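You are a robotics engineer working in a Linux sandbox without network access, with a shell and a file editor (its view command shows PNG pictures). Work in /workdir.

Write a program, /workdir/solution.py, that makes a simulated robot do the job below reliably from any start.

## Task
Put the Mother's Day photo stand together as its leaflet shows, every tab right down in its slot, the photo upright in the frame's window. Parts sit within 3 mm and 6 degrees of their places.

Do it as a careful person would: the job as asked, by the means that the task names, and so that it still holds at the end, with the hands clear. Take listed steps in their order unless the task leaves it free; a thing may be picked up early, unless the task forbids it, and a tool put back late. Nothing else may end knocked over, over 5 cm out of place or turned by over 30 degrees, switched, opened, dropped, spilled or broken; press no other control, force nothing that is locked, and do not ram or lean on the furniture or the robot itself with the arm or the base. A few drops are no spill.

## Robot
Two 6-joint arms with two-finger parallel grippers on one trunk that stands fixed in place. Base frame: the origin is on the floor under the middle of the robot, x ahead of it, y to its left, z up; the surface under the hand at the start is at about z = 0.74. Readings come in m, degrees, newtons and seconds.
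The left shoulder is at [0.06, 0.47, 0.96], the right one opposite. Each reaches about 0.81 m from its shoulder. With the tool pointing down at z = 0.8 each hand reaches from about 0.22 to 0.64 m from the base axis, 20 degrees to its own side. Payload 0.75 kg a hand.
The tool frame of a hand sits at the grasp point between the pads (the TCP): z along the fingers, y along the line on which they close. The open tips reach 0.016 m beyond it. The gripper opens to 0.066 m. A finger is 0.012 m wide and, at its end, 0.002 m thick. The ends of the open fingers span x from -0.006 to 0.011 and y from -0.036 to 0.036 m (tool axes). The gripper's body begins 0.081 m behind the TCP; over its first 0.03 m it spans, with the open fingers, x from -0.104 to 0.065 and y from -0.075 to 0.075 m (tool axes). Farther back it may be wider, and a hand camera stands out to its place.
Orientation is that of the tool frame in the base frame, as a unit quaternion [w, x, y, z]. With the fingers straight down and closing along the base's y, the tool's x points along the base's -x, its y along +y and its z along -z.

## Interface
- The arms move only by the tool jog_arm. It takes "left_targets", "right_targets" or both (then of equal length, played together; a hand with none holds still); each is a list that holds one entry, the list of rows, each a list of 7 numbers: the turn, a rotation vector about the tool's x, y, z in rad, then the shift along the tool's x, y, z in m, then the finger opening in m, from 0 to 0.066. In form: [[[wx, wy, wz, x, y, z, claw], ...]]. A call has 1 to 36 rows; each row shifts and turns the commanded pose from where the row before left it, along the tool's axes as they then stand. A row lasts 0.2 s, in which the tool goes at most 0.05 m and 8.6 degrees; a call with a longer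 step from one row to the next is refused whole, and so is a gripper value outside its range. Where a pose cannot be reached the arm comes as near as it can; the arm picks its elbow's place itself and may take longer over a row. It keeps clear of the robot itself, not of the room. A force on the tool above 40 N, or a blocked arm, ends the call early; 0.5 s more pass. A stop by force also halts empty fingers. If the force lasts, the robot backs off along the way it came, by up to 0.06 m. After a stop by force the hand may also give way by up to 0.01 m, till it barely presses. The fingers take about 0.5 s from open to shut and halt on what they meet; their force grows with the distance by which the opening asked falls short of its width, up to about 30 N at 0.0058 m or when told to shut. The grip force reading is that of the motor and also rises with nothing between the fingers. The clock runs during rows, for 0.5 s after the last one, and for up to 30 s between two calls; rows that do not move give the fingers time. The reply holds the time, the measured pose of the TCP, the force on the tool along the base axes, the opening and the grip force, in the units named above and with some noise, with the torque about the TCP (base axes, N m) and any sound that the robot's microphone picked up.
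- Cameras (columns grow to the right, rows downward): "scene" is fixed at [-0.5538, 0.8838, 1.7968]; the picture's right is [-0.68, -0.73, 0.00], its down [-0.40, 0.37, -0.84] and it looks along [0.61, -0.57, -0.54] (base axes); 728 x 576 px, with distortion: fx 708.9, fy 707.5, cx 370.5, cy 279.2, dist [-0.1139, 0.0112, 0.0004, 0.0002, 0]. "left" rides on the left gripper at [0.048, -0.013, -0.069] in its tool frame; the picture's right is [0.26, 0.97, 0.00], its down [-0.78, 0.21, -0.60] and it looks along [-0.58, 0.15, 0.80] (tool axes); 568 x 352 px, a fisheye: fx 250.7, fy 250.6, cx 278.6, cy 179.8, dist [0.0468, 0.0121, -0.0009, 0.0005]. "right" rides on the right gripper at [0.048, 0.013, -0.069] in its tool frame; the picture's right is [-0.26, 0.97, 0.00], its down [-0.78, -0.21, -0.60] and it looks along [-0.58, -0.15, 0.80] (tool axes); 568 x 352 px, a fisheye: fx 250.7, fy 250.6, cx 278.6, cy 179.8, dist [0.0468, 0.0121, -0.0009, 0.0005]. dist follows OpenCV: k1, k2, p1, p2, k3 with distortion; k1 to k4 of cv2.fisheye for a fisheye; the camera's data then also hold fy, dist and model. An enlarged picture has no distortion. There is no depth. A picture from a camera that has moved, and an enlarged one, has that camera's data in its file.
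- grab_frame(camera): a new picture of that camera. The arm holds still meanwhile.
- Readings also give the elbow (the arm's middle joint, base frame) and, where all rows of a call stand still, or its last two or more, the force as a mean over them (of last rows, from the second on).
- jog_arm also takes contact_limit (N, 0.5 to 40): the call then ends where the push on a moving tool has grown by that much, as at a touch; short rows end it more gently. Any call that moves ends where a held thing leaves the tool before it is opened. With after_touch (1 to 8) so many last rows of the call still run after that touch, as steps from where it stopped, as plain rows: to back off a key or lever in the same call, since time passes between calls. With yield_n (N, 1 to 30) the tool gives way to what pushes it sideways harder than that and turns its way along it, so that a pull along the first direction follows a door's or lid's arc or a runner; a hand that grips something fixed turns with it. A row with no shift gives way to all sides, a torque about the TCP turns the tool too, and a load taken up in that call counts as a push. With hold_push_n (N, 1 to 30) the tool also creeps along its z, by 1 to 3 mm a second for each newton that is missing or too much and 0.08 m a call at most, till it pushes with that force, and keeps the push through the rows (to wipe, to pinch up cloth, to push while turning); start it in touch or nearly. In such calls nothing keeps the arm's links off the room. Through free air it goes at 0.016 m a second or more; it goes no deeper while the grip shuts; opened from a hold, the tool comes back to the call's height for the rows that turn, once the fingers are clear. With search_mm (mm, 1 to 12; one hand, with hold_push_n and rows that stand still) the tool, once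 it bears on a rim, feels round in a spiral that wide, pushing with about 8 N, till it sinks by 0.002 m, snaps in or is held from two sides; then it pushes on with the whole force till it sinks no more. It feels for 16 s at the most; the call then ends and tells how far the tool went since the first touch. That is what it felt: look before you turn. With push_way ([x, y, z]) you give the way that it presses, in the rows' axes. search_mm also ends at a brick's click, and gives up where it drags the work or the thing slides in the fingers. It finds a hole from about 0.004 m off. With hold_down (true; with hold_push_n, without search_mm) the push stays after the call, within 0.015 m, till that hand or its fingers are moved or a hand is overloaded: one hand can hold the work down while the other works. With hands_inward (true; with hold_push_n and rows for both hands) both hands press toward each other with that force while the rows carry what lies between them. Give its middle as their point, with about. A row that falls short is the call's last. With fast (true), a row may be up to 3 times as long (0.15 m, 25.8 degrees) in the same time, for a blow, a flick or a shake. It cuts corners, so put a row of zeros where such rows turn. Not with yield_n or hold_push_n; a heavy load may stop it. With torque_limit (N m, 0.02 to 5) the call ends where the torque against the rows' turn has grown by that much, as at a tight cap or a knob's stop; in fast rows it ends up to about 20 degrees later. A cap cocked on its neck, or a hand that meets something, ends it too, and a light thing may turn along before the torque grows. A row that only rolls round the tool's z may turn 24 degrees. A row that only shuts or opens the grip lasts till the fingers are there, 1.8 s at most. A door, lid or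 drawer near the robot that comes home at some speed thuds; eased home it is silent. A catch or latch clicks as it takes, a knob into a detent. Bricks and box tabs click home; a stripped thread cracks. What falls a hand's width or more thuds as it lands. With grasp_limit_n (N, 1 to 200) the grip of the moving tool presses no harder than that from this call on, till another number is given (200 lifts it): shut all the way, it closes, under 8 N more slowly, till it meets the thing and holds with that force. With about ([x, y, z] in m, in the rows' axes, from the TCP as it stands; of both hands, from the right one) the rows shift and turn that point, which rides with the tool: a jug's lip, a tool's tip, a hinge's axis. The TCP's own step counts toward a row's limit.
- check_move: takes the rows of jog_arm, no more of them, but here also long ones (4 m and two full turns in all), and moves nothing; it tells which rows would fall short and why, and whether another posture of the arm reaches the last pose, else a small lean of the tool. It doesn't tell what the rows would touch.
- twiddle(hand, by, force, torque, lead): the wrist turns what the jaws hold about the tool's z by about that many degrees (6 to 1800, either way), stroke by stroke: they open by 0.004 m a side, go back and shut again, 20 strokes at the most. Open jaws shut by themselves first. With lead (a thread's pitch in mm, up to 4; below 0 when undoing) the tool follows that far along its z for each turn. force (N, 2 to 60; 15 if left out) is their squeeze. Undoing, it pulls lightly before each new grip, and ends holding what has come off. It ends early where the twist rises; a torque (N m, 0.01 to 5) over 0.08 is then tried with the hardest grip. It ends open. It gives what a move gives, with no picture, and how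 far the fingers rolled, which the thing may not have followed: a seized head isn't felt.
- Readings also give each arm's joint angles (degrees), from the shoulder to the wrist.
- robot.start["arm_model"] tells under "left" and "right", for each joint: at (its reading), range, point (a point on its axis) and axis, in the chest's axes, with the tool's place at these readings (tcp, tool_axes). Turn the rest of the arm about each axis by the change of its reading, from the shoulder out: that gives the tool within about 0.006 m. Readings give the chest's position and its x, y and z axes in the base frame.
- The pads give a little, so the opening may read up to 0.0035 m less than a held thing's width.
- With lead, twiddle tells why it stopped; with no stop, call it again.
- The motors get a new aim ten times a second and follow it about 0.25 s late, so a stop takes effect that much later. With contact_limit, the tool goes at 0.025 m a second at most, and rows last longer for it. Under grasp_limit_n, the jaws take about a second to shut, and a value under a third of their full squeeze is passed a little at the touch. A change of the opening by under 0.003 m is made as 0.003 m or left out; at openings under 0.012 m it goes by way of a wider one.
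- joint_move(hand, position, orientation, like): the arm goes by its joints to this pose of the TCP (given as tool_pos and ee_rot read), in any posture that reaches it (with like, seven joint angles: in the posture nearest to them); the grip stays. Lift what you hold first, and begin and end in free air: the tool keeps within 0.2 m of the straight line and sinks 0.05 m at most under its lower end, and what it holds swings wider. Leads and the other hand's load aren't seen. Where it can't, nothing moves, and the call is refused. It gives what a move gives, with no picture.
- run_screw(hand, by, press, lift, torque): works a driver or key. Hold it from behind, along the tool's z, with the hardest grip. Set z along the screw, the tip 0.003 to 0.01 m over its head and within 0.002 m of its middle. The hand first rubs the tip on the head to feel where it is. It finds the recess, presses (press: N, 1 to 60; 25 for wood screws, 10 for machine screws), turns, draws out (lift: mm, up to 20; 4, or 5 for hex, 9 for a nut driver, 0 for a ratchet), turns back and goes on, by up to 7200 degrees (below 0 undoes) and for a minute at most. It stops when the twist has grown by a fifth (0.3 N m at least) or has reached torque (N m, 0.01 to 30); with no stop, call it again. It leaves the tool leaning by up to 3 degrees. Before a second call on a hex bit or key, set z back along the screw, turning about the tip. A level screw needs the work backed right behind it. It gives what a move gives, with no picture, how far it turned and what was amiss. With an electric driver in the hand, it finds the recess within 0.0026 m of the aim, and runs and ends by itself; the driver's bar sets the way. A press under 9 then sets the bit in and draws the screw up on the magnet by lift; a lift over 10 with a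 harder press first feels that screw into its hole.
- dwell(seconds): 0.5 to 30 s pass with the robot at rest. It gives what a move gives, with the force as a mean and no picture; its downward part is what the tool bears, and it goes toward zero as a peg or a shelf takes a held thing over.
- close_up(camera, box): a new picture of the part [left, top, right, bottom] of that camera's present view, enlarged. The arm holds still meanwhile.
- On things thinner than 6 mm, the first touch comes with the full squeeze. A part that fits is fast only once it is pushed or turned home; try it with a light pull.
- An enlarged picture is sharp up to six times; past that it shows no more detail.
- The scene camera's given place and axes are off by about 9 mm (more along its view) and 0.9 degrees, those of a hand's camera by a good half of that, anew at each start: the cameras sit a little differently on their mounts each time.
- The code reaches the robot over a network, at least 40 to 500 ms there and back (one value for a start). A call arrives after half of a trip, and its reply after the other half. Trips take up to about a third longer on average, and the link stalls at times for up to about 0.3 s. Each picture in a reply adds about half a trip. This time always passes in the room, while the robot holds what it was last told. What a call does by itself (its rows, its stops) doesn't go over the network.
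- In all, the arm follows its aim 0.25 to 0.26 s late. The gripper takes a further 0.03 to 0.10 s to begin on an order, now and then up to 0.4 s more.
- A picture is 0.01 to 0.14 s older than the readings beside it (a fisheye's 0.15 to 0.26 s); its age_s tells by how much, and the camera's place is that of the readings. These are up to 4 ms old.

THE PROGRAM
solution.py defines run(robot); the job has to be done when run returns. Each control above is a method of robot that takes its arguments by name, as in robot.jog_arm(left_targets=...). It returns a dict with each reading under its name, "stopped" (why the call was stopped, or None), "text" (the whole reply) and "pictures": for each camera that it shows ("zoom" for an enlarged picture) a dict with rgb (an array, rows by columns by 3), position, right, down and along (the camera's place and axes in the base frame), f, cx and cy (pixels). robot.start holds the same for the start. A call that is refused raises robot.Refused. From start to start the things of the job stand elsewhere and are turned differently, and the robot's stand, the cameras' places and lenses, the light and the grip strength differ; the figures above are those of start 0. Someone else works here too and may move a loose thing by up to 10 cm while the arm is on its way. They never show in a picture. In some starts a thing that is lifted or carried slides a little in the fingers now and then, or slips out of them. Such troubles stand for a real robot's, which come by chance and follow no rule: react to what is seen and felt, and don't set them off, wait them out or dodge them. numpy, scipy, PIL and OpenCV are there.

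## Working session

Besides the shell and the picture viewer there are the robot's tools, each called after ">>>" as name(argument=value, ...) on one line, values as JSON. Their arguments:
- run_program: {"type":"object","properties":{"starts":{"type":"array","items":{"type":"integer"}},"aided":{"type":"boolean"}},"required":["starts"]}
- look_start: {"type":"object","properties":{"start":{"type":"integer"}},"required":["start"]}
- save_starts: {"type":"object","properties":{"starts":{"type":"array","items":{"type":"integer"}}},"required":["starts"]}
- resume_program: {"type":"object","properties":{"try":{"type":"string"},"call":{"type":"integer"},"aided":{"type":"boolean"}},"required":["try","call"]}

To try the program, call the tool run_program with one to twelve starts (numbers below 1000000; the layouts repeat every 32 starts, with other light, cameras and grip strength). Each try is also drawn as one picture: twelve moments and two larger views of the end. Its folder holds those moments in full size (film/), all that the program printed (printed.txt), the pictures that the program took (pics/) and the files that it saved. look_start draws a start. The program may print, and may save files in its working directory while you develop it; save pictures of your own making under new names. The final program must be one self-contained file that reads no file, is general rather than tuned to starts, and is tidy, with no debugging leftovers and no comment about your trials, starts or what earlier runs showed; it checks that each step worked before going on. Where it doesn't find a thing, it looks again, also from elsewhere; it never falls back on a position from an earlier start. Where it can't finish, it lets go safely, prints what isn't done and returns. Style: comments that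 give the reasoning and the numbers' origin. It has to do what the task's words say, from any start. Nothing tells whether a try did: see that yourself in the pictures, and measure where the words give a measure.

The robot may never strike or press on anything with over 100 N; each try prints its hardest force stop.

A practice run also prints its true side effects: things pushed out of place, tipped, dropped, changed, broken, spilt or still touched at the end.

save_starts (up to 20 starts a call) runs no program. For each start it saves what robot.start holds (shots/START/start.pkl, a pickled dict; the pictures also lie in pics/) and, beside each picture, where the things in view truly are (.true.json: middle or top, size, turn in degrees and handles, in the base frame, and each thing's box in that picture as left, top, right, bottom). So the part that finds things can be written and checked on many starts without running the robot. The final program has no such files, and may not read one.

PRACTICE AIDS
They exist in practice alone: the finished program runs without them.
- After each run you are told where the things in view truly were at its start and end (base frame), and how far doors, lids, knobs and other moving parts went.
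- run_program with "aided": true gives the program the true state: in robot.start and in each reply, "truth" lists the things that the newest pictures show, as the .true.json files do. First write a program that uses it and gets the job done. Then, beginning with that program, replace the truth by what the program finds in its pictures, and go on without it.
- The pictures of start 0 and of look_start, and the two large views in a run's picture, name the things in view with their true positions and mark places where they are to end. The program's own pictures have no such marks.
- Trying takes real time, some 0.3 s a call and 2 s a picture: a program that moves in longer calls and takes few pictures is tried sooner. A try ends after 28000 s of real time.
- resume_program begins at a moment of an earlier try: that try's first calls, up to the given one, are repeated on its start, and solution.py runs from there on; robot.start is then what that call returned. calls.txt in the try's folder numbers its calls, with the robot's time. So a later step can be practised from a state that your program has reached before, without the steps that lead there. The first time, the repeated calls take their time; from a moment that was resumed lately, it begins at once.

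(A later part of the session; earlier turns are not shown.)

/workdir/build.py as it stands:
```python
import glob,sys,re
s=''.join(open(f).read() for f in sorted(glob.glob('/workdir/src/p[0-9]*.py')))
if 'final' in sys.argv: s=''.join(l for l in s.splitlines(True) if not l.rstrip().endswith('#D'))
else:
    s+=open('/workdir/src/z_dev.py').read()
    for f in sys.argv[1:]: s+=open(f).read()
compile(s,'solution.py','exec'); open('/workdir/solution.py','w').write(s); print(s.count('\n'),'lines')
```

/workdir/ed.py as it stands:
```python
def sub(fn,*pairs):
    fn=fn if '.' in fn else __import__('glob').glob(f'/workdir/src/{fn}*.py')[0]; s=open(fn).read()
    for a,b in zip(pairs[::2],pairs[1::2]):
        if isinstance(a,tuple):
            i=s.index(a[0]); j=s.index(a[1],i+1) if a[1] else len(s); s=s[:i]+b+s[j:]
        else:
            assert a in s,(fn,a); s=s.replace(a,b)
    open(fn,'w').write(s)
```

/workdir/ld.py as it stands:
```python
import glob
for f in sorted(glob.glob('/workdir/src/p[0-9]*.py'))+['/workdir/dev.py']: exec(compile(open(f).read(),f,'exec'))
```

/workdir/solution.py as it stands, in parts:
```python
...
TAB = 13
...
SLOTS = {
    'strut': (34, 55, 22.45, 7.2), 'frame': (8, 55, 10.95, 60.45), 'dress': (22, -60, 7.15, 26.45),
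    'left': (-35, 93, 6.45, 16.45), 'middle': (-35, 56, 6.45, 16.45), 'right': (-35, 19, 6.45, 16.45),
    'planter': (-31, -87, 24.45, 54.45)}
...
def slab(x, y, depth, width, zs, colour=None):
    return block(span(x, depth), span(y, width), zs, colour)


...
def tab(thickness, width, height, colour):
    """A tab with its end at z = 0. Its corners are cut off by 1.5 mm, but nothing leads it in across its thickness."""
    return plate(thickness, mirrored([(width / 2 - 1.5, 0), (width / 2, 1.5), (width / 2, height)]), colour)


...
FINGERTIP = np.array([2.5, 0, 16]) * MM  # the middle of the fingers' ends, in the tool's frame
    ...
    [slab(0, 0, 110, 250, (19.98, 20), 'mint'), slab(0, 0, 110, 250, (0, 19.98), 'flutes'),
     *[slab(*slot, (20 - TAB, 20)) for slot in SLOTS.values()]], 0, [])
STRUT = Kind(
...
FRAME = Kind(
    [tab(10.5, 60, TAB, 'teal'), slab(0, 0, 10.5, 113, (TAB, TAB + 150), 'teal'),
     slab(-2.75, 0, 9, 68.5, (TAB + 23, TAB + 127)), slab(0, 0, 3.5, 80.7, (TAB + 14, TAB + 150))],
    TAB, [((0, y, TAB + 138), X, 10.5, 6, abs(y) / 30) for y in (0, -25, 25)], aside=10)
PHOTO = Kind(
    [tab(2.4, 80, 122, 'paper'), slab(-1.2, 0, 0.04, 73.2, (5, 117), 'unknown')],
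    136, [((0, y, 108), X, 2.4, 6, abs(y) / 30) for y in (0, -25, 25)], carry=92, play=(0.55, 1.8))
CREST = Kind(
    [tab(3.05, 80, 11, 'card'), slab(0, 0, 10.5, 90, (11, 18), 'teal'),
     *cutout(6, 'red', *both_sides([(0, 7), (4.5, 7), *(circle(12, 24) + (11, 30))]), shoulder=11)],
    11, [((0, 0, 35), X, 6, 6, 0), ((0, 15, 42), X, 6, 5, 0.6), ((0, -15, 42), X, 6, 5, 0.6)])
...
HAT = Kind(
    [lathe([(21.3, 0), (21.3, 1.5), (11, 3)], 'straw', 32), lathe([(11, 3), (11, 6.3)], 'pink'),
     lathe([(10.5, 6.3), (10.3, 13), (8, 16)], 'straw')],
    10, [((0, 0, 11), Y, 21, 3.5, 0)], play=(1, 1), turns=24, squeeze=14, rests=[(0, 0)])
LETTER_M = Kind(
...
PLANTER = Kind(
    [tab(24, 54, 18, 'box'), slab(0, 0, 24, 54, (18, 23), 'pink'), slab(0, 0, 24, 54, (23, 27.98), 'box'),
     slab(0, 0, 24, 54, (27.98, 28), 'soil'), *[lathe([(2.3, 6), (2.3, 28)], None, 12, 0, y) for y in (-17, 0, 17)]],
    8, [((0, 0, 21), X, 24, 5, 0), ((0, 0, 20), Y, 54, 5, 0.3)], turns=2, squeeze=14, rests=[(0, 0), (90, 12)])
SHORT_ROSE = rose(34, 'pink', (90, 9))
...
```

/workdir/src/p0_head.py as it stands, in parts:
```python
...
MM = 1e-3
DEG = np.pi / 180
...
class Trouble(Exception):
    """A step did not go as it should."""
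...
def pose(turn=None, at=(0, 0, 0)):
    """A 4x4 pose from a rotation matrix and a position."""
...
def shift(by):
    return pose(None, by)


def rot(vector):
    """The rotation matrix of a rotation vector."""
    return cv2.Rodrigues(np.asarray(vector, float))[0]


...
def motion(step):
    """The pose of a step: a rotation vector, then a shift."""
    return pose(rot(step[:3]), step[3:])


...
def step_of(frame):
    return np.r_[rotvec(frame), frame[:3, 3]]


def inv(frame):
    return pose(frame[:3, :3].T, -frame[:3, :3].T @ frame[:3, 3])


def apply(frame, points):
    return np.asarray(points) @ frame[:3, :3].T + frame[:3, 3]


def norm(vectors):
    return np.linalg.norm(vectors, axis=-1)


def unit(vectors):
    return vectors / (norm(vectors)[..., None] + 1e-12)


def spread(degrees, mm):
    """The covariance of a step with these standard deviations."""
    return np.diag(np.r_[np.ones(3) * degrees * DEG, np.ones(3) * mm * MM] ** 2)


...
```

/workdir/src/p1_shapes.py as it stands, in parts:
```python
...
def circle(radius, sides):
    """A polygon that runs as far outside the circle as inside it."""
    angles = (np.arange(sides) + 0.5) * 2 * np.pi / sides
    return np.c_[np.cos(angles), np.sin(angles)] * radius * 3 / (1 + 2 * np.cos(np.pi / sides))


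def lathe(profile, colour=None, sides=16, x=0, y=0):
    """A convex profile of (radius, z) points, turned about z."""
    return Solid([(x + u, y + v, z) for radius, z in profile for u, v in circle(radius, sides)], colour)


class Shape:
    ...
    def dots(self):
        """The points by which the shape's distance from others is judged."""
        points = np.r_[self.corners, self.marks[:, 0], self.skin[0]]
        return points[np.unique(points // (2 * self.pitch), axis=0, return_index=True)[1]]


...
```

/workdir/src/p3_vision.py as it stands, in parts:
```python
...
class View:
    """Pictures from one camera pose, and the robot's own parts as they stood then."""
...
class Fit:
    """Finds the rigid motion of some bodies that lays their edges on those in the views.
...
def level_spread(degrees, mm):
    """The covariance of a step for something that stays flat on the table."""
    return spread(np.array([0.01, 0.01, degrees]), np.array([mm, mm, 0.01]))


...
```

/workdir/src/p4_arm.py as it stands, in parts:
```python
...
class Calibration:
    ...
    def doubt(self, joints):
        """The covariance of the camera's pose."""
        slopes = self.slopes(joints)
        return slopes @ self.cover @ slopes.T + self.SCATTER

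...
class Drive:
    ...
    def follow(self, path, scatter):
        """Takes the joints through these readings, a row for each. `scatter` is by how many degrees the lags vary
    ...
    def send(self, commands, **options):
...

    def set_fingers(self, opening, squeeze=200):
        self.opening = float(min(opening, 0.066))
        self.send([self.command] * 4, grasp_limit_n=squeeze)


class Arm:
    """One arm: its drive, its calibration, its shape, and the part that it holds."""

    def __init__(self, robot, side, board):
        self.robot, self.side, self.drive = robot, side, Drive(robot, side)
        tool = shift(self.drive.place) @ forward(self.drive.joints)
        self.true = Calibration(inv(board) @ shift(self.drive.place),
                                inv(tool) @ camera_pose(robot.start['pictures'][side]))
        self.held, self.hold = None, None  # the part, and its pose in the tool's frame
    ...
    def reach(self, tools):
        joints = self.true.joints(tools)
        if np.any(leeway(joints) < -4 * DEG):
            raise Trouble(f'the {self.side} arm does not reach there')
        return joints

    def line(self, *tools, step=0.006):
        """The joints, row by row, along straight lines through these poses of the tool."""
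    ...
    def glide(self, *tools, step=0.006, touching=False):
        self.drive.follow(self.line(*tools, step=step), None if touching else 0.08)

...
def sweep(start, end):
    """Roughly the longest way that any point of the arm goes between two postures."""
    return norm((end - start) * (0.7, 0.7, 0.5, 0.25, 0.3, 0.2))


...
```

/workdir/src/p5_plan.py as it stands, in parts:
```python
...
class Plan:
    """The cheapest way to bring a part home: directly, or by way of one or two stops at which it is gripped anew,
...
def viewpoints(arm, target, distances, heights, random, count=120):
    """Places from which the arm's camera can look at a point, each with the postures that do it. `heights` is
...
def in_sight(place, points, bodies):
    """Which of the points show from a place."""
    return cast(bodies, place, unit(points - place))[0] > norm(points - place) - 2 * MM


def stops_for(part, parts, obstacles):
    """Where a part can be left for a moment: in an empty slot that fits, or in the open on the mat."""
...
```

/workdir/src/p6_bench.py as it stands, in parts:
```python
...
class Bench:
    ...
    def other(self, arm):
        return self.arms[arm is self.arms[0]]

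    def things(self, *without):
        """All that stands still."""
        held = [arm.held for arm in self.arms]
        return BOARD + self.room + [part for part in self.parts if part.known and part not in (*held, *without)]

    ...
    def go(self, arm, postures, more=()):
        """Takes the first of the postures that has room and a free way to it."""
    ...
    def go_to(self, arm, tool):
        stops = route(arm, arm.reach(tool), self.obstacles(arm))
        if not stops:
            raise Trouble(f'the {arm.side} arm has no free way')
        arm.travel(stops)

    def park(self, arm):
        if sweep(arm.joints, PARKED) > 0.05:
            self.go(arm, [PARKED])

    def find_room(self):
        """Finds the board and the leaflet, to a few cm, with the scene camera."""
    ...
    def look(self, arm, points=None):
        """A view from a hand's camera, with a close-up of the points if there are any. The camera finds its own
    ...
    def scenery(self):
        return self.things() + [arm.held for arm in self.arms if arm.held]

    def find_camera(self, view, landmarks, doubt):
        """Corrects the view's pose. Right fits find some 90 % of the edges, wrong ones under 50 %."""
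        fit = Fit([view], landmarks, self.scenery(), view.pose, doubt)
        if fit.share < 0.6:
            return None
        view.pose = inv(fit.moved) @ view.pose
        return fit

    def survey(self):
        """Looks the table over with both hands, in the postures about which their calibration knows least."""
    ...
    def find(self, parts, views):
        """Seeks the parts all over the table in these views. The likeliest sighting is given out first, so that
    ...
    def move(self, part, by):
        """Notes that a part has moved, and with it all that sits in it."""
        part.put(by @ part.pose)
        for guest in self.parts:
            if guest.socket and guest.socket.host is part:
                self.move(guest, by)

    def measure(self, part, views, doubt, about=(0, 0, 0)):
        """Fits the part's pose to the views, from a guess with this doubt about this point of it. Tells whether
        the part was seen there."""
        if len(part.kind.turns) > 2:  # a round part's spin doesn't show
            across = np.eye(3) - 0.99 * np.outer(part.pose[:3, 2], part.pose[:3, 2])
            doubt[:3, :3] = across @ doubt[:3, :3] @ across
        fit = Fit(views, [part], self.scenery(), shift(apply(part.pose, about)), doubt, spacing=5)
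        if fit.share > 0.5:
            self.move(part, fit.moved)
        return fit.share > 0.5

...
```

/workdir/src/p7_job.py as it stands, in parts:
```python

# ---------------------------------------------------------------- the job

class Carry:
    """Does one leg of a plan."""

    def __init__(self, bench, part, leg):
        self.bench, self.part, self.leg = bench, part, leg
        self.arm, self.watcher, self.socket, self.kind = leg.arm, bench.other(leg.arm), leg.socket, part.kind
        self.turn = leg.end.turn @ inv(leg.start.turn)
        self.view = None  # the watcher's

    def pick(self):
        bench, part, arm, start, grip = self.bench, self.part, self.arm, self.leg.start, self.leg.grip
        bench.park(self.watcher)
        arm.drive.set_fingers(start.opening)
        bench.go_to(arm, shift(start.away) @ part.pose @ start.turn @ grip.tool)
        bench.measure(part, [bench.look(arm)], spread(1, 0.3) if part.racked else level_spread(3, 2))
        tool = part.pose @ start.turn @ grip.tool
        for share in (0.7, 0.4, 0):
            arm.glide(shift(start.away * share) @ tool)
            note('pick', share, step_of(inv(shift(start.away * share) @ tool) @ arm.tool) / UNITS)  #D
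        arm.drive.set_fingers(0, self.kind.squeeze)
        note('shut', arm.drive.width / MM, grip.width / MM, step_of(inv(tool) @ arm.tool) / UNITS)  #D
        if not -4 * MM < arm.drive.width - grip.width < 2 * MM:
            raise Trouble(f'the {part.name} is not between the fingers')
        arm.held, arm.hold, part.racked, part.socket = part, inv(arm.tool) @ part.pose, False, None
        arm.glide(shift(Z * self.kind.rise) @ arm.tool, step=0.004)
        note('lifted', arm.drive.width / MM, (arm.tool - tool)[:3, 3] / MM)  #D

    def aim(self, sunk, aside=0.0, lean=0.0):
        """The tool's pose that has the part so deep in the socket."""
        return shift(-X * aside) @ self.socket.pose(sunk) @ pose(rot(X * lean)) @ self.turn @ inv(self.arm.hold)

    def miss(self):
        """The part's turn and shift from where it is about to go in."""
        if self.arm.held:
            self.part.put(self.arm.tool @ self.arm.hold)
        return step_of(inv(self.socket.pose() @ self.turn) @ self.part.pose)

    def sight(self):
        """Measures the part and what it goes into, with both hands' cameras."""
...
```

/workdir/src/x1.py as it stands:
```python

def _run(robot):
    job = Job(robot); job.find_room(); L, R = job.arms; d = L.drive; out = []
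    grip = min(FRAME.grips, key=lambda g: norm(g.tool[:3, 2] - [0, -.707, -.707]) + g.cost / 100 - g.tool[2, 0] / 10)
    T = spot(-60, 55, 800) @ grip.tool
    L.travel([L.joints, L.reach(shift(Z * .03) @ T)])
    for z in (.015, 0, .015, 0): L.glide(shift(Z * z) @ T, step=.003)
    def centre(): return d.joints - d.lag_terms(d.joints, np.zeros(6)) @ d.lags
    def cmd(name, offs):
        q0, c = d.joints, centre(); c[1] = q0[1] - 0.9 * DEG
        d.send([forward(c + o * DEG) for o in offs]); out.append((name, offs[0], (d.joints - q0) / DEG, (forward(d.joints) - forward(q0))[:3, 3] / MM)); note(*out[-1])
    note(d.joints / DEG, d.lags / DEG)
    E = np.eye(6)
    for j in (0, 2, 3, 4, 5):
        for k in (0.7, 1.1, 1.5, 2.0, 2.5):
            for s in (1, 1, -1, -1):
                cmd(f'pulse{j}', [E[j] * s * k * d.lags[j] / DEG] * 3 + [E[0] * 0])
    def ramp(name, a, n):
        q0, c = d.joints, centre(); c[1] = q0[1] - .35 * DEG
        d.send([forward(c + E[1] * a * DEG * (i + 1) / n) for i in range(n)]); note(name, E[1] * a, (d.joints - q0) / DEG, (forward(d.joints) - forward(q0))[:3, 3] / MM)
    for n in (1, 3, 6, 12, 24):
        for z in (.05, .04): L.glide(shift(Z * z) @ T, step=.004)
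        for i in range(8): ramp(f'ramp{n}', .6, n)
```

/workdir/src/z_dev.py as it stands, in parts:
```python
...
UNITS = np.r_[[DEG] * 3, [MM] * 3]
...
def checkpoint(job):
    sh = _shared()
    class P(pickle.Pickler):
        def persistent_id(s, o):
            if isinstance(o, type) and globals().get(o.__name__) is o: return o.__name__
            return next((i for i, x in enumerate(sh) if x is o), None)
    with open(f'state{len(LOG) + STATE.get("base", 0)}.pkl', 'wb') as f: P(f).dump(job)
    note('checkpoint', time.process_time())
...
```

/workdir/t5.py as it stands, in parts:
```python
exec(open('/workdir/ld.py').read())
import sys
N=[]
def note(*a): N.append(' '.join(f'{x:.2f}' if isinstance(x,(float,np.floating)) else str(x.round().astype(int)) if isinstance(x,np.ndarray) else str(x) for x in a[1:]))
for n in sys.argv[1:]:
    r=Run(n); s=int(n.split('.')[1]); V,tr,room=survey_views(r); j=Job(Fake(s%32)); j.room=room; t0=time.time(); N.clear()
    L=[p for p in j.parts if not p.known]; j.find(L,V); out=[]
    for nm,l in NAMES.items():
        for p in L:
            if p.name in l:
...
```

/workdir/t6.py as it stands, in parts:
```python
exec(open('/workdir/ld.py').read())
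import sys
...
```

View /workdir/view/a.png

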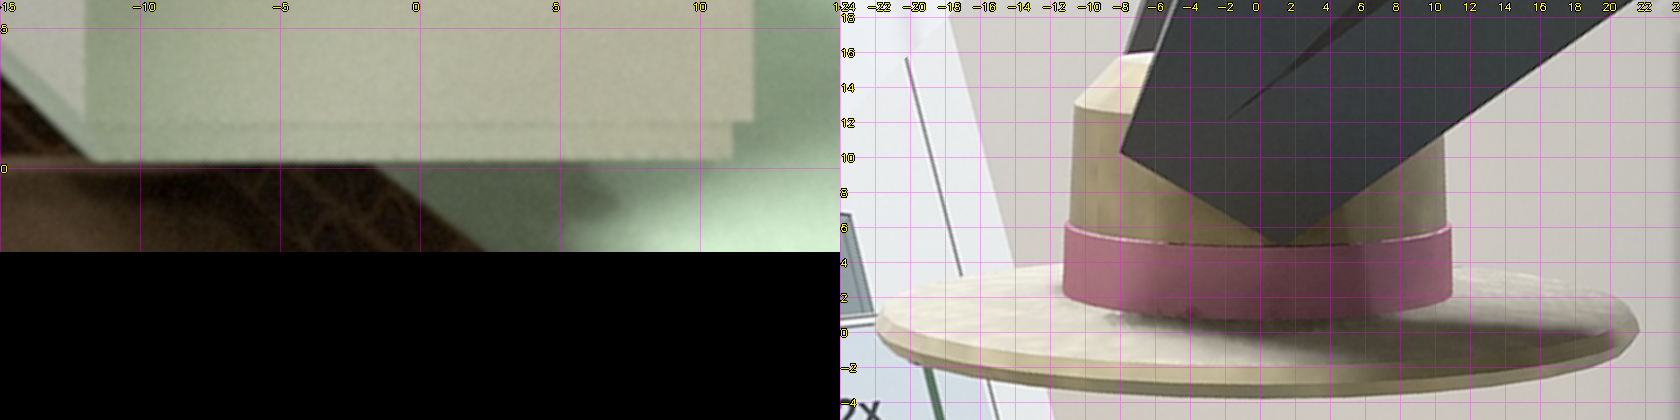

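```bash
cd /workdir
python3 - <<'E'
from ed import sub
sub('p2',("    [lathe([(21.3, 0)","    10, [((0, 0, 11)"),"""    [lathe([(21.5, 0), (21.5, 1.1), (11, 2.2)], 'straw', 32), lathe([(11, 2.2), (11, 6.2)], 'pink'),
     lathe([(10.6, 6.2), (10.2, 13), (7.8, 15.8)], 'straw')],
""",
"    [tab(24, 54, 18, 'box'), slab(0, 0, 24, 54, (18, 23), 'pink'), slab(0, 0, 24, 54, (23, 27.98), 'box'),\n     slab(0, 0, 24, 54, (27.98, 28), 'soil'), *[",
"    [slab(0, 0, 22.9, 52.9, (0, 1.5), 'box'), slab(0, 0, 24, 54, (1.5, 18), 'box'), slab(0, 0, 24, 54, (18, 23), 'pink'),\n     slab(0, 0, 24, 54, (23, 27.98), 'box'), slab(0, 0, 24, 54, (27.98, 28), 'soil'),\n     *[",
"    8, [((0, 0, 21), X, 24","    6.5, [((0, 0, 21), X, 24",
"*[slab(*slot, (20 - TAB, 20)) for slot in SLOTS.values()]","*[slab(*slot, (13.5 if name == 'planter' else 20 - TAB, 20)) for name, slot in SLOTS.items()]")
sub('p4',("    def set_fingers(","class Arm"),'''    def relax(self):
        """Takes off any push: each joint's command goes to the middle of its friction."""
        self.ways = np.zeros(6)
        self.follow([self.joints], None)

    def set_fingers(self, opening, **options):
        self.opening = float(min(opening, 0.066))
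        self.send([self.command] * 4, **options)


''')
sub('p6',('    def measure(self',None),'''    def measure(self, part, views, doubt, frame=None):
        """Fits the part's pose to the views, from a guess with this doubt in this frame (else the board's axes at
        the part's origin). Tells whether the part was seen there."""
        frame = shift(part.pose[:3, 3]) if frame is None else frame
        if len(part.kind.turns) > 2:  # a round part's spin doesn't show
            axis = part.pose[:3, 2] @ frame[:3, :3]
            across = np.eye(3) - 0.99 * np.outer(axis, axis)
            doubt[:3, :3] = across @ doubt[:3, :3] @ across
        fit = Fit(views, [part], self.scenery(), frame, doubt, spacing=5)
        if fit.share > 0.55:
            self.move(part, fit.moved)
        return fit.share > 0.55

    def watch(self, arm, sets, more=(), unlike=None, heights=(8, 60)):
        """Brings the arm's camera to where it sees most of each of these sets of points. One picture tells distance
        to a few mm only, so a second one should look across the first one's line of sight: that is `unlike`."""
        target, bodies, rated = np.vstack(sets).mean(0), self.scenery() + self.other(arm).bodies(), []
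        for place, postures in viewpoints(arm, target, (0.13, 0.36), heights, self.random, 200):
            merit = 3 * np.mean([np.sqrt(in_sight(place, points, bodies).mean()) for points in sets])
            merit -= 2 * norm(place - target)
            if unlike:
                merit += 3 * min(norm(np.cross(unit(unlike.pose[:3, 3] - target), unit(place - target))), 0.75)
            rated += [(merit - 0.4 * sweep(joints, arm.joints), joints) for joints in postures]
        self.go(arm, [joints for _, joints in sorted(rated, key=lambda pair: -pair[0])], more)
''')
open('src/p7_job.py','w').write('''

# ---------------------------------------------------------------- the job

class Carry:
    """Does one leg of a plan."""

    def __init__(self, bench, part, leg):
        self.bench, self.part, self.leg = bench, part, leg
        self.arm, self.watcher, self.socket, self.kind = leg.arm, bench.other(leg.arm), leg.socket, part.kind
        self.turn = leg.end.turn @ inv(leg.start.turn)
        self.watching = False

    def approach(self):
        bench, part, arm, start, grip = self.bench, self.part, self.arm, self.leg.start, self.leg.grip
        bench.park(self.watcher)
        arm.drive.set_fingers(start.opening)
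        bench.go_to(arm, shift(start.away) @ part.pose @ start.turn @ grip.tool)
        bench.measure(part, [bench.look(arm)], spread(1, 0.3) if part.racked else level_spread(3, 2))
        tool = part.pose @ start.turn @ grip.tool
        for share in (0.7, 0.4, 0):
            arm.glide(shift(start.away * share) @ tool)
            note('pick', share, step_of(inv(shift(start.away * share) @ tool) @ arm.tool) / UNITS)  #D

    def pick(self):
        part, arm, grip = self.part, self.arm, self.leg.grip
        self.approach()
        arm.drive.set_fingers(0, grasp_limit_n=self.kind.squeeze)
        note('shut', arm.drive.width / MM, grip.width / MM)  #D
        if not -4 * MM < arm.drive.width - grip.width < 2 * MM:
            raise Trouble(f'the {part.name} is not between the fingers')
        # The pads centre and square the part; only its turn and shift along them stay.
        tip = self.leg.start.turn @ grip.tool @ shift(FINGERTIP)
        off = step_of(inv(arm.tool @ shift(FINGERTIP)) @ part.pose @ tip) * (0, 1, 0, 1, 0, 1)
        arm.held, arm.hold, part.racked, part.socket = part, shift(FINGERTIP) @ motion(off) @ inv(tip), False, None
        arm.glide(shift(Z * self.kind.rise) @ arm.tool, step=0.004)

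    def aim(self, sunk, aside=0.0, lean=0.0):
        """The tool's pose that has the part so deep in the socket."""
        return shift(-X * aside) @ self.socket.pose(sunk) @ pose(rot(X * lean)) @ self.turn @ inv(self.arm.hold)

    def miss(self):
        """The part's turn and shift from where it is about to go in."""
        if self.arm.held:
            self.part.put(self.arm.tool @ self.arm.hold)
        return step_of(inv(self.socket.pose()) @ self.part.pose @ inv(self.turn))

    def views(self, count):
        """The watcher's views of the part's lower end and of the socket, each from another side."""
        bench, part, arm, mouth, views = self.bench, self.part, self.arm, self.socket.pose(), []
        self.miss()
        end = part.shape.dots[part.shape.dots[:, 2] < 0.012]
        end = end[::len(end) // 20 + 1]
        shown = np.r_[apply(part.pose, part.shape.corners.clip(None, (1, 1, 0.06))),
                      mouth[:3, 3] + np.r_[np.eye(3), -np.eye(3)] * 0.025]
        for _ in range(count):
            if views or not self.watching:
                ahead = [body for tool in (shift(self.leg.end.away) @ self.aim(self.kind.carry), self.aim(self.kind.carry))
                         for body in arm.bodies(arm.reach(tool))]
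                bench.watch(self.watcher, [apply(part.pose, end), apply(mouth, end * (1, 1, 0))], ahead, *views)
                self.watching = True
            views.append(bench.look(self.watcher, shown))
        note('views', *[((view.pose - mouth)[:3, 3] / MM).round() for view in views])  #D
        return views

    def sight(self, count):
        """Measures the part against what it goes into."""
        bench, part, arm, host = self.bench, self.part, self.arm, self.socket.host
        views = self.views(count)
        seen = bench.measure(bench.base, views, level_spread(1.5, 3))
        if host is not bench.base:
            seen = bench.measure(host, views, spread(1, 0.4))
        close = [View(view.pictures[1:], view.pose, view.robot_parts) for view in views]
        for view in close:  # makes each close-up true right at the socket
            bench.find_camera(view, [host], spread(0.03, 0.3))
        if arm.held:
            seen &= any(bench.measure(part, close, spread(np.array([0.5, 3, 0.5]), np.array([2, 0.7, 2])) * wider,
                                      arm.tool @ shift(FINGERTIP)) for wider in (1, 8))
            arm.hold = inv(arm.tool) @ part.pose
        else:
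            seen &= bench.measure(part, close, spread(1.5, np.array([0.4, 0.4, 2])))
        note('seen', seen, self.miss() / UNITS)  #D
        return seen

    def sink(self, depth, stride=0.0035):
        """Lowers the part stride by stride, as long as it follows. The soft joints then press with no more than
        1 to 2 N for each mm of the stride."""
        while (sunk := -self.miss()[5]) < depth:
            level = self.socket.pose()[:3, :2] @ self.miss()[3:5]  # pushing it sideways would only drag the base
            aim = shift(level) @ self.aim(min(sunk + stride, depth + 0.004))
            self.arm.glide(aim, step=max(stride / 12, 0.0015), touching=True)
            note('  sink', self.miss() / UNITS, self.arm.drive.force)  #D
            if -self.miss()[5] < sunk + MM and self.kind is PLANTER:
                # Its foot is a step narrower; rubbed round, it drops off that step.
                rounds = [shift([*way, 0]) @ aim for radius in (1, 2) for way in circle(radius * MM, 7)]
                self.arm.drive.follow(self.arm.reach(np.array(rounds + [aim])), None)
                note('  rub', self.miss() / UNITS, self.arm.drive.force)  #D
            if -self.miss()[5] < sunk + MM:
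                return False
        return True

    def peck(self):
        # A wide tab goes in by one corner first, which then turns the rest into line.
        arm, lean = self.arm, 1.2 * DEG * (self.kind in (FRAME, PHOTO, CREST))
        arm.glide(self.aim(-0.004, lean=lean), step=0.002)
        near = self.miss()  #D
        arm.glide(self.aim(0.003, lean=lean), step=0.0015, touching=True)
        note('near', near[3:] / MM, 'peck', self.miss() / UNITS, arm.drive.force)  #D
        if self.miss()[5] < -0.5 * MM and self.sink(0.004):
            return True
        arm.glide(shift(Z * (0.004 - self.miss()[5])) @ arm.tool, self.aim(-0.010), step=0.004)
        return False

    def put(self):
        bench, part, arm, socket, kind = self.bench, self.part, self.arm, self.socket, self.kind
        bench.go_to(arm, self.aim(-0.025, 2 * kind.aside))
        arm.glide(self.aim(-0.012, kind.aside / 2), step=0.004)
        if socket.host:
            for attempt in range(20):
                if attempt % 2 == 0:
                    self.sight(2)
                if self.peck():
                    break
            else:
                raise Trouble(f'the {part.name} does not go in')
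            self.sink(kind.carry - MM, 0.1)
            note('IN', part.name, attempt + 1)  #D
            arm.drive.relax()
            self.sight(1)
        else:
            arm.glide(self.aim(-0.004), step=0.002)
            arm.glide(shift(-Z * MM) @ self.aim(0), step=0.002, touching=True)
            arm.drive.relax()
        arm.drive.set_fingers(self.leg.end.opening)
        arm.held, part.socket = None, socket
        arm.glide(shift(self.leg.end.away) @ arm.tool, step=0.004)
        part.put(socket.pose(kind.depth) @ self.turn)
        if socket.host:
            self.sight(1)


class Job(Bench):

    def plan(self, part):
        obstacles = self.things(part)
        plan = Plan(part, stops_for(part, self.parts, obstacles), self.arms, obstacles)
        note('PLAN', part.name, plan.cost, [(leg.arm.side, leg.grip.width, leg.grip.tool[:3, 2]) for leg in plan.legs])  #D
        return plan

    def mount(self, part):
        for leg in self.plan(part).legs:
            carry = Carry(self, part, leg)
            carry.pick()
            carry.put()


def run(robot):
    job = Job(robot)
    job.find_room()
    job.find([part for part in job.parts if not part.known], job.survey())
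    for part in job.parts[1:]:
        checkpoint(job)  #D
        job.mount(part)
''')
open('src/x2.py','w').write('''
def _run(robot):
    job = Job(robot); job.find_room(); loose = [p for p in job.parts if not p.known]
    job.find(loose, job.survey()); checkpoint(job)
    for part in loose[::-1]:
        if not part.known: note('MISSING', part.name); continue
        grips = part.kind.grips
        if 'rose' in part.name: part.kind.grips = [g for g in grips if (g.width < .01) == ('right' in part.name)]
        legs = job.plan(part).legs; part.kind.grips = grips
        if not legs: continue
        c = Carry(job, part, legs[0]); d = c.arm.drive
        try:
            c.approach(); out = []
            for f in ((3, 200) if 'right' in part.name else (2, 3, 4, 5, 6, 7, 8, 10, 12) if 'rose' in part.name else (7, 14, 18, 22, 26, 200)):
                d.set_fingers(0, grasp_limit_n=f)
                if not out: d.set_fingers(0, grasp_limit_n=f)
                out.append(f"{f}:{d.width*1000:.1f}/{d.reply[d.side+'_grip_force']}")
                if d.width < legs[0].grip.width - .007: break
            note('CRUSH', part.name, *out)
            d.set_fingers(legs[0].start.opening); c.arm.glide(shift(legs[0].start.away) @ c.arm.tool)
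        except Trouble as t: note('TROUBLE', t)
''')
E
python3 build.py src/x2.py
```

```text
1762 lines
```

>>> run_program(starts=[3,9,17,23,26,27], aided=true)

```text
start 3: the program ran to its end; ended at 409 s after 128 calls; force stops 0; side effects: stand rose1 broken; stand rose2 broken; picture: runs/019_start3/film.png
truly, at the start (base frame, m): pocket frame middle [0.587, 0.259, 0.831], turned -90.0 degrees; mounted photo middle [0.504, 0.259, 0.81], turned -90.0 degrees; heart crest middle [0.417, 0.259, 0.779], turned -90.0 degrees; sloping strut middle [0.571, -0.341, 0.799], turned -90.0 degrees; navy dress form middle [0.587, -0.241, 0.84], turned -90.0 degrees; little sun hat middle [0.284, 0.183, 0.755], turned -175.0 degrees; letter m middle [0.497, -0.206, 0.772], turned -90.0 degrees; letter o middle [0.497, -0.336, 0.773], turned -90.0 degrees; letter m middle [0.497, -0.271, 0.772], turned -90.0 degrees; matchbox planter middle [0.343, -0.412, 0.752], turned -172.0 degrees; short paper rose middle [0.307, -0.031, 0.758], turned -4.0 degrees; short paper rose middle [0.368, -0.299, 0.758], turned -8.0 degrees; tall paper rose middle [0.466, -0.199, 0.755], turned -175.0 degrees; photo stand project board middle [0.462, -0.006, 0.753], turned -90.0 degrees; slotted base middle [0.502, -0.006, 0.759], turned -90.0 degrees
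truly, at the end (base frame, m): pocket frame middle [0.587, 0.259, 0.831], turned -90.0 degrees; mounted photo middle [0.502, 0.259, 0.81], turned -90.0 degrees; heart crest middle [0.417, 0.259, 0.779], turned -90.0 degrees; sloping strut middle [0.571, -0.341, 0.799], turned -90.0 degrees; navy dress form middle [0.587, -0.241, 0.84], turned -90.0 degrees; little sun hat middle [0.283, 0.185, 0.754], turned -177.0 degrees; letter m middle [0.497, -0.206, 0.772], turned -90.0 degrees; letter o middle [0.497, -0.336, 0.773], turned -90.0 degrees; letter m middle [0.497, -0.271, 0.772], turned -90.0 degrees; matchbox planter middle [0.343, -0.412, 0.752], turned -172.0 degrees; short paper rose middle [0.308, -0.029, 0.758], turned -3.0 degrees; short paper rose middle [0.367, -0.297, 0.757], turned -150.0 degrees; tall paper rose middle [0.459, -0.201, 0.755], turned 176.0 degrees; photo stand project board middle [0.462, -0.006, 0.753], turned -90.0 degrees; slotted base middle [0.502, -0.006, 0.759], turned -90.0 degrees; cardboard base middle [0.662, 0.506, 0.745], turned 100.0 degrees
128 calls 375 s, cpu 35

start 9: the program ran to its end; ended at 357 s after 110 calls; force stops 0; side effects: stand rose1 broken; picture: runs/019_start9/film.png
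truly, at the start (base frame, m): pocket frame middle [0.637, 0.259, 0.831], turned -90.0 degrees; mounted photo middle [0.554, 0.259, 0.81], turned -90.0 degrees; heart crest middle [0.467, 0.259, 0.779], turned -90.0 degrees; sloping strut middle [0.621, -0.341, 0.799], turned -90.0 degrees; navy dress form middle [0.637, -0.241, 0.84], turned -90.0 degrees; little sun hat middle [0.349, 0.005, 0.757], turned 69.0 degrees; letter m middle [0.547, -0.206, 0.772], turned -90.0 degrees; letter o middle [0.547, -0.336, 0.773], turned -90.0 degrees; letter m middle [0.547, -0.271, 0.772], turned -90.0 degrees; matchbox planter middle [0.356, -0.214, 0.763], turned -145.0 degrees; short paper rose middle [0.323, -0.094, 0.765], turned 11.0 degrees; short paper rose middle [0.449, -0.162, 0.758], turned -130.0 degrees; tall paper rose middle [0.491, -0.18, 0.755], turned 47.0 degrees; photo stand project board middle [0.512, -0.006, 0.753], turned -90.0 degrees; slotted base middle [0.552, -0.006, 0.759], turned -90.0 degrees
truly, at the end (base frame, m): pocket frame middle [0.637, 0.259, 0.831], turned -90.0 degrees; mounted photo middle [0.554, 0.259, 0.81], turned -90.0 degrees; sloping strut middle [0.621, -0.341, 0.799], turned -90.0 degrees; navy dress form middle [0.637, -0.241, 0.84], turned -90.0 degrees; little sun hat middle [0.349, 0.006, 0.757], turned 69.0 degrees; letter m middle [0.547, -0.206, 0.772], turned -90.0 degrees; letter o middle [0.547, -0.336, 0.773], turned -90.0 degrees; letter m middle [0.547, -0.271, 0.772], turned -90.0 degrees; matchbox planter middle [0.355, -0.213, 0.763], turned -145.0 degrees; short paper rose middle [0.323, -0.094, 0.765], turned 10.0 degrees; short paper rose middle [0.451, -0.161, 0.758], turned -132.0 degrees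; tall paper rose middle [0.492, -0.179, 0.755], turned 47.0 degrees; photo stand project board middle [0.512, -0.006, 0.753], turned -90.0 degrees; slotted base middle [0.552, -0.006, 0.759], turned -90.0 degrees; cardboard base middle [0.654, 0.468, 0.745], turned 94.0 degrees
110 calls 475 s, cpu 33

start 17: the program ran to its end; ended at 326 s after 105 calls; force stops 0; side effects: stand rose0 broken; stand rose1 broken; picture: runs/019_start17/film.png
truly, at the start (base frame, m): pocket frame middle [0.637, 0.209, 0.831], turned -90.0 degrees; mounted photo middle [0.554, 0.209, 0.81], turned -90.0 degrees; heart crest middle [0.467, 0.209, 0.779], turned -90.0 degrees; sloping strut middle [0.621, -0.391, 0.799], turned -90.0 degrees; navy dress form middle [0.637, -0.291, 0.84], turned -90.0 degrees; little sun hat middle [0.397, -0.235, 0.757], turned 97.0 degrees; letter m middle [0.547, -0.256, 0.772], turned -90.0 degrees; letter o middle [0.547, -0.386, 0.773], turned -90.0 degrees; letter m middle [0.547, -0.321, 0.772], turned -90.0 degrees; matchbox planter middle [0.328, -0.047, 0.76], turned 9.0 degrees; short paper rose middle [0.391, 0.01, 0.758], turned 67.0 degrees; short paper rose middle [0.36, -0.308, 0.758], turned 160.0 degrees; tall paper rose middle [0.591, -0.295, 0.755], turned 179.0 degrees; photo stand project board middle [0.512, -0.056, 0.753], turned -90.0 degrees; slotted base middle [0.552, -0.056, 0.759], turned -90.0 degrees
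truly, at the end (base frame, m): pocket frame middle [0.637, 0.209, 0.831], turned -90.0 degrees; mounted photo middle [0.554, 0.209, 0.81], turned -90.0 degrees; heart crest middle [0.467, 0.209, 0.779], turned -90.0 degrees; sloping strut middle [0.621, -0.391, 0.799], turned -90.0 degrees; navy dress form middle [0.637, -0.291, 0.84], turned -90.0 degrees; little sun hat middle [0.397, -0.236, 0.757], turned 97.0 degrees; letter m middle [0.547, -0.256, 0.772], turned -90.0 degrees; letter o middle [0.547, -0.386, 0.773], turned -90.0 degrees; letter m middle [0.547, -0.321, 0.772], turned -90.0 degrees; matchbox planter middle [0.329, -0.047, 0.76], turned 9.0 degrees; short paper rose middle [0.391, 0.011, 0.758], turned 67.0 degrees; short paper rose middle [0.36, -0.308, 0.758], turned 160.0 degrees; tall paper rose middle [0.591, -0.295, 0.755], turned 179.0 degrees; photo stand project board middle [0.512, -0.056, 0.753], turned -90.0 degrees; slotted base middle [0.552, -0.056, 0.759], turned -90.0 degrees; cardboard base middle [0.622, 0.432, 0.745], turned 80.0 degrees
105 calls 300 s, cpu 29

start 23: the program ran to its end; ended at 303 s after 96 calls; force stops 0; side effects: stand rose2 broken; picture: runs/019_start23/film.png
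truly, at the start (base frame, m): pocket frame middle [0.587, 0.259, 0.831], turned -90.0 degrees; mounted photo middle [0.504, 0.259, 0.81], turned -90.0 degrees; heart crest middle [0.417, 0.259, 0.779], turned -90.0 degrees; sloping strut middle [0.571, -0.341, 0.799], turned -90.0 degrees; navy dress form middle [0.587, -0.241, 0.84], turned -90.0 degrees; little sun hat middle [0.359, 0.023, 0.757], turned -71.0 degrees; letter m middle [0.497, -0.206, 0.772], turned -90.0 degrees; letter o middle [0.497, -0.336, 0.773], turned -90.0 degrees; letter m middle [0.497, -0.271, 0.772], turned -90.0 degrees; matchbox planter middle [0.311, -0.279, 0.763], turned -91.0 degrees; short paper rose middle [0.482, -0.331, 0.765], turned 180.0 degrees; short paper rose middle [0.616, -0.034, 0.758], turned 154.0 degrees; tall paper rose middle [0.291, -0.161, 0.751], turned -118.0 degrees; photo stand project board middle [0.462, -0.006, 0.753], turned -90.0 degrees; slotted base middle [0.502, -0.006, 0.759], turned -90.0 degrees; photo stand leaflet middle [0.767, 0.034, 0.873], turned -94.0 degrees
truly, at the end (base frame, m): pocket frame middle [0.587, 0.259, 0.831], turned -90.0 degrees; mounted photo middle [0.504, 0.259, 0.81], turned -90.0 degrees; heart crest middle [0.417, 0.259, 0.779], turned -90.0 degrees; sloping strut middle [0.571, -0.341, 0.799], turned -90.0 degrees; navy dress form middle [0.587, -0.241, 0.84], turned -90.0 degrees; little sun hat middle [0.358, 0.025, 0.757], turned -71.0 degrees; letter m middle [0.497, -0.206, 0.772], turned -90.0 degrees; letter m middle [0.497, -0.271, 0.772], turned -90.0 degrees; matchbox planter middle [0.311, -0.279, 0.763], turned -91.0 degrees; short paper rose middle [0.482, -0.331, 0.765], turned -178.0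 degrees; short paper rose middle [0.616, -0.034, 0.758], turned 154.0 degrees; tall paper rose middle [0.292, -0.161, 0.751], turned -119.0 degrees; photo stand project board middle [0.462, -0.006, 0.753], turned -90.0 degrees; slotted base middle [0.502, -0.006, 0.759], turned -90.0 degrees; photo stand leaflet middle [0.767, 0.034, 0.873], turned -94.0 degrees; cardboard base middle [0.602, 0.486, 0.745], turned 89.0 degrees
96 calls 280 s, cpu 32

start 26: the program ran to its end; ended at 375 s after 113 calls; force stops 0; side effects: none; picture: runs/019_start26/film.png
truly, at the start (base frame, m): pocket frame middle [0.537, 0.159, 0.831], turned -90.0 degrees; mounted photo middle [0.454, 0.159, 0.81], turned -90.0 degrees; heart crest middle [0.367, 0.159, 0.779], turned -90.0 degrees; sloping strut middle [0.521, -0.441, 0.799], turned -90.0 degrees; navy dress form middle [0.537, -0.341, 0.84], turned -90.0 degrees; little sun hat middle [0.294, 0.044, 0.757], turned 103.0 degrees; letter m middle [0.447, -0.306, 0.772], turned -90.0 degrees; letter o middle [0.447, -0.436, 0.773], turned -90.0 degrees; letter m middle [0.447, -0.371, 0.772], turned -90.0 degrees; matchbox planter middle [0.508, 0.066, 0.763], turned 12.0 degrees; short paper rose middle [0.39, -0.268, 0.758], turned 174.0 degrees; short paper rose middle [0.363, -0.482, 0.758], turned -115.0 degrees; tall paper rose middle [0.291, -0.487, 0.752], turned -148.0 degrees; slotted base middle [0.452, -0.106, 0.759], turned -90.0 degrees; photo stand project board middle [0.412, -0.106, 0.753], turned -90.0 degrees; photo stand leaflet middle [0.731, -0.174, 0.873], turned -91.0 degrees
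truly, at the end (base frame, m): pocket frame middle [0.537, 0.159, 0.831], turned -90.0 degrees; mounted photo middle [0.454, 0.159, 0.81], turned -90.0 degrees; heart crest middle [0.367, 0.159, 0.779], turned -90.0 degrees; sloping strut middle [0.521, -0.441, 0.799], turned -90.0 degrees; navy dress form middle [0.537, -0.341, 0.84], turned -90.0 degrees; little sun hat middle [0.285, -0.054, 0.757], turned 113.0 degrees; letter o middle [0.447, -0.436, 0.773], turned -90.0 degrees; letter m middle [0.447, -0.371, 0.772], turned -90.0 degrees; matchbox planter middle [0.51, 0.064, 0.763], turned 11.0 degrees; short paper rose middle [0.389, -0.269, 0.758], turned 176.0 degrees; short paper rose middle [0.363, -0.482, 0.758], turned -115.0 degrees; tall paper rose middle [0.292, -0.488, 0.751], turned -146.0 degrees; photo stand project board middle [0.412, -0.106, 0.753], turned -90.0 degrees; slotted base middle [0.452, -0.106, 0.759], turned -90.0 degrees; cardboard base middle [0.638, 0.4, 0.745], turned 100.0 degrees
113 calls 348 s, cpu 29

start 27: the program ran to its end; ended at 299 s after 83 calls; force stops 0; side effects: none; picture: runs/019_start27/film.png
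truly, at the start (base frame, m): pocket frame middle [0.587, 0.259, 0.831], turned -90.0 degrees; mounted photo middle [0.504, 0.259, 0.81], turned -90.0 degrees; heart crest middle [0.417, 0.259, 0.779], turned -90.0 degrees; sloping strut middle [0.571, -0.341, 0.799], turned -90.0 degrees; navy dress form middle [0.587, -0.241, 0.84], turned -90.0 degrees; little sun hat middle [0.314, 0.013, 0.757], turned -58.0 degrees; letter m middle [0.497, -0.206, 0.772], turned -90.0 degrees; letter o middle [0.497, -0.336, 0.773], turned -90.0 degrees; letter m middle [0.497, -0.271, 0.772], turned -90.0 degrees; matchbox planter middle [0.264, 0.177, 0.752], turned 74.0 degrees; short paper rose middle [0.385, -0.299, 0.758], turned -177.0 degrees; short paper rose middle [0.625, -0.257, 0.758], turned 33.0 degrees; tall paper rose middle [0.614, -0.128, 0.755], turned 152.0 degrees; photo stand project board middle [0.462, -0.006, 0.753], turned -90.0 degrees; slotted base middle [0.502, -0.006, 0.759], turned -90.0 degrees
truly, at the end (base frame, m): pocket frame middle [0.587, 0.259, 0.831], turned -90.0 degrees; mounted photo middle [0.504, 0.259, 0.81], turned -90.0 degrees; heart crest middle [0.417, 0.259, 0.779], turned -90.0 degrees; sloping strut middle [0.571, -0.341, 0.799], turned -90.0 degrees; navy dress form middle [0.587, -0.241, 0.84], turned -90.0 degrees; little sun hat middle [0.315, 0.014, 0.757], turned -58.0 degrees; letter m middle [0.497, -0.206, 0.772], turned -90.0 degrees; letter o middle [0.497, -0.336, 0.773], turned -90.0 degrees; letter m middle [0.497, -0.271, 0.772], turned -90.0 degrees; matchbox planter middle [0.264, 0.177, 0.752], turned 74.0 degrees; short paper rose middle [0.625, -0.257, 0.758], turned 33.0 degrees; tall paper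 rose middle [0.614, -0.128, 0.755], turned 152.0 degrees; photo stand project board middle [0.462, -0.006, 0.753], turned -90.0 degrees; slotted base middle [0.502, -0.006, 0.759], turned -90.0 degrees; cardboard base middle [0.53, 0.484, 0.745], turned 71.0 degrees
83 calls 261 s, cpu 29
```

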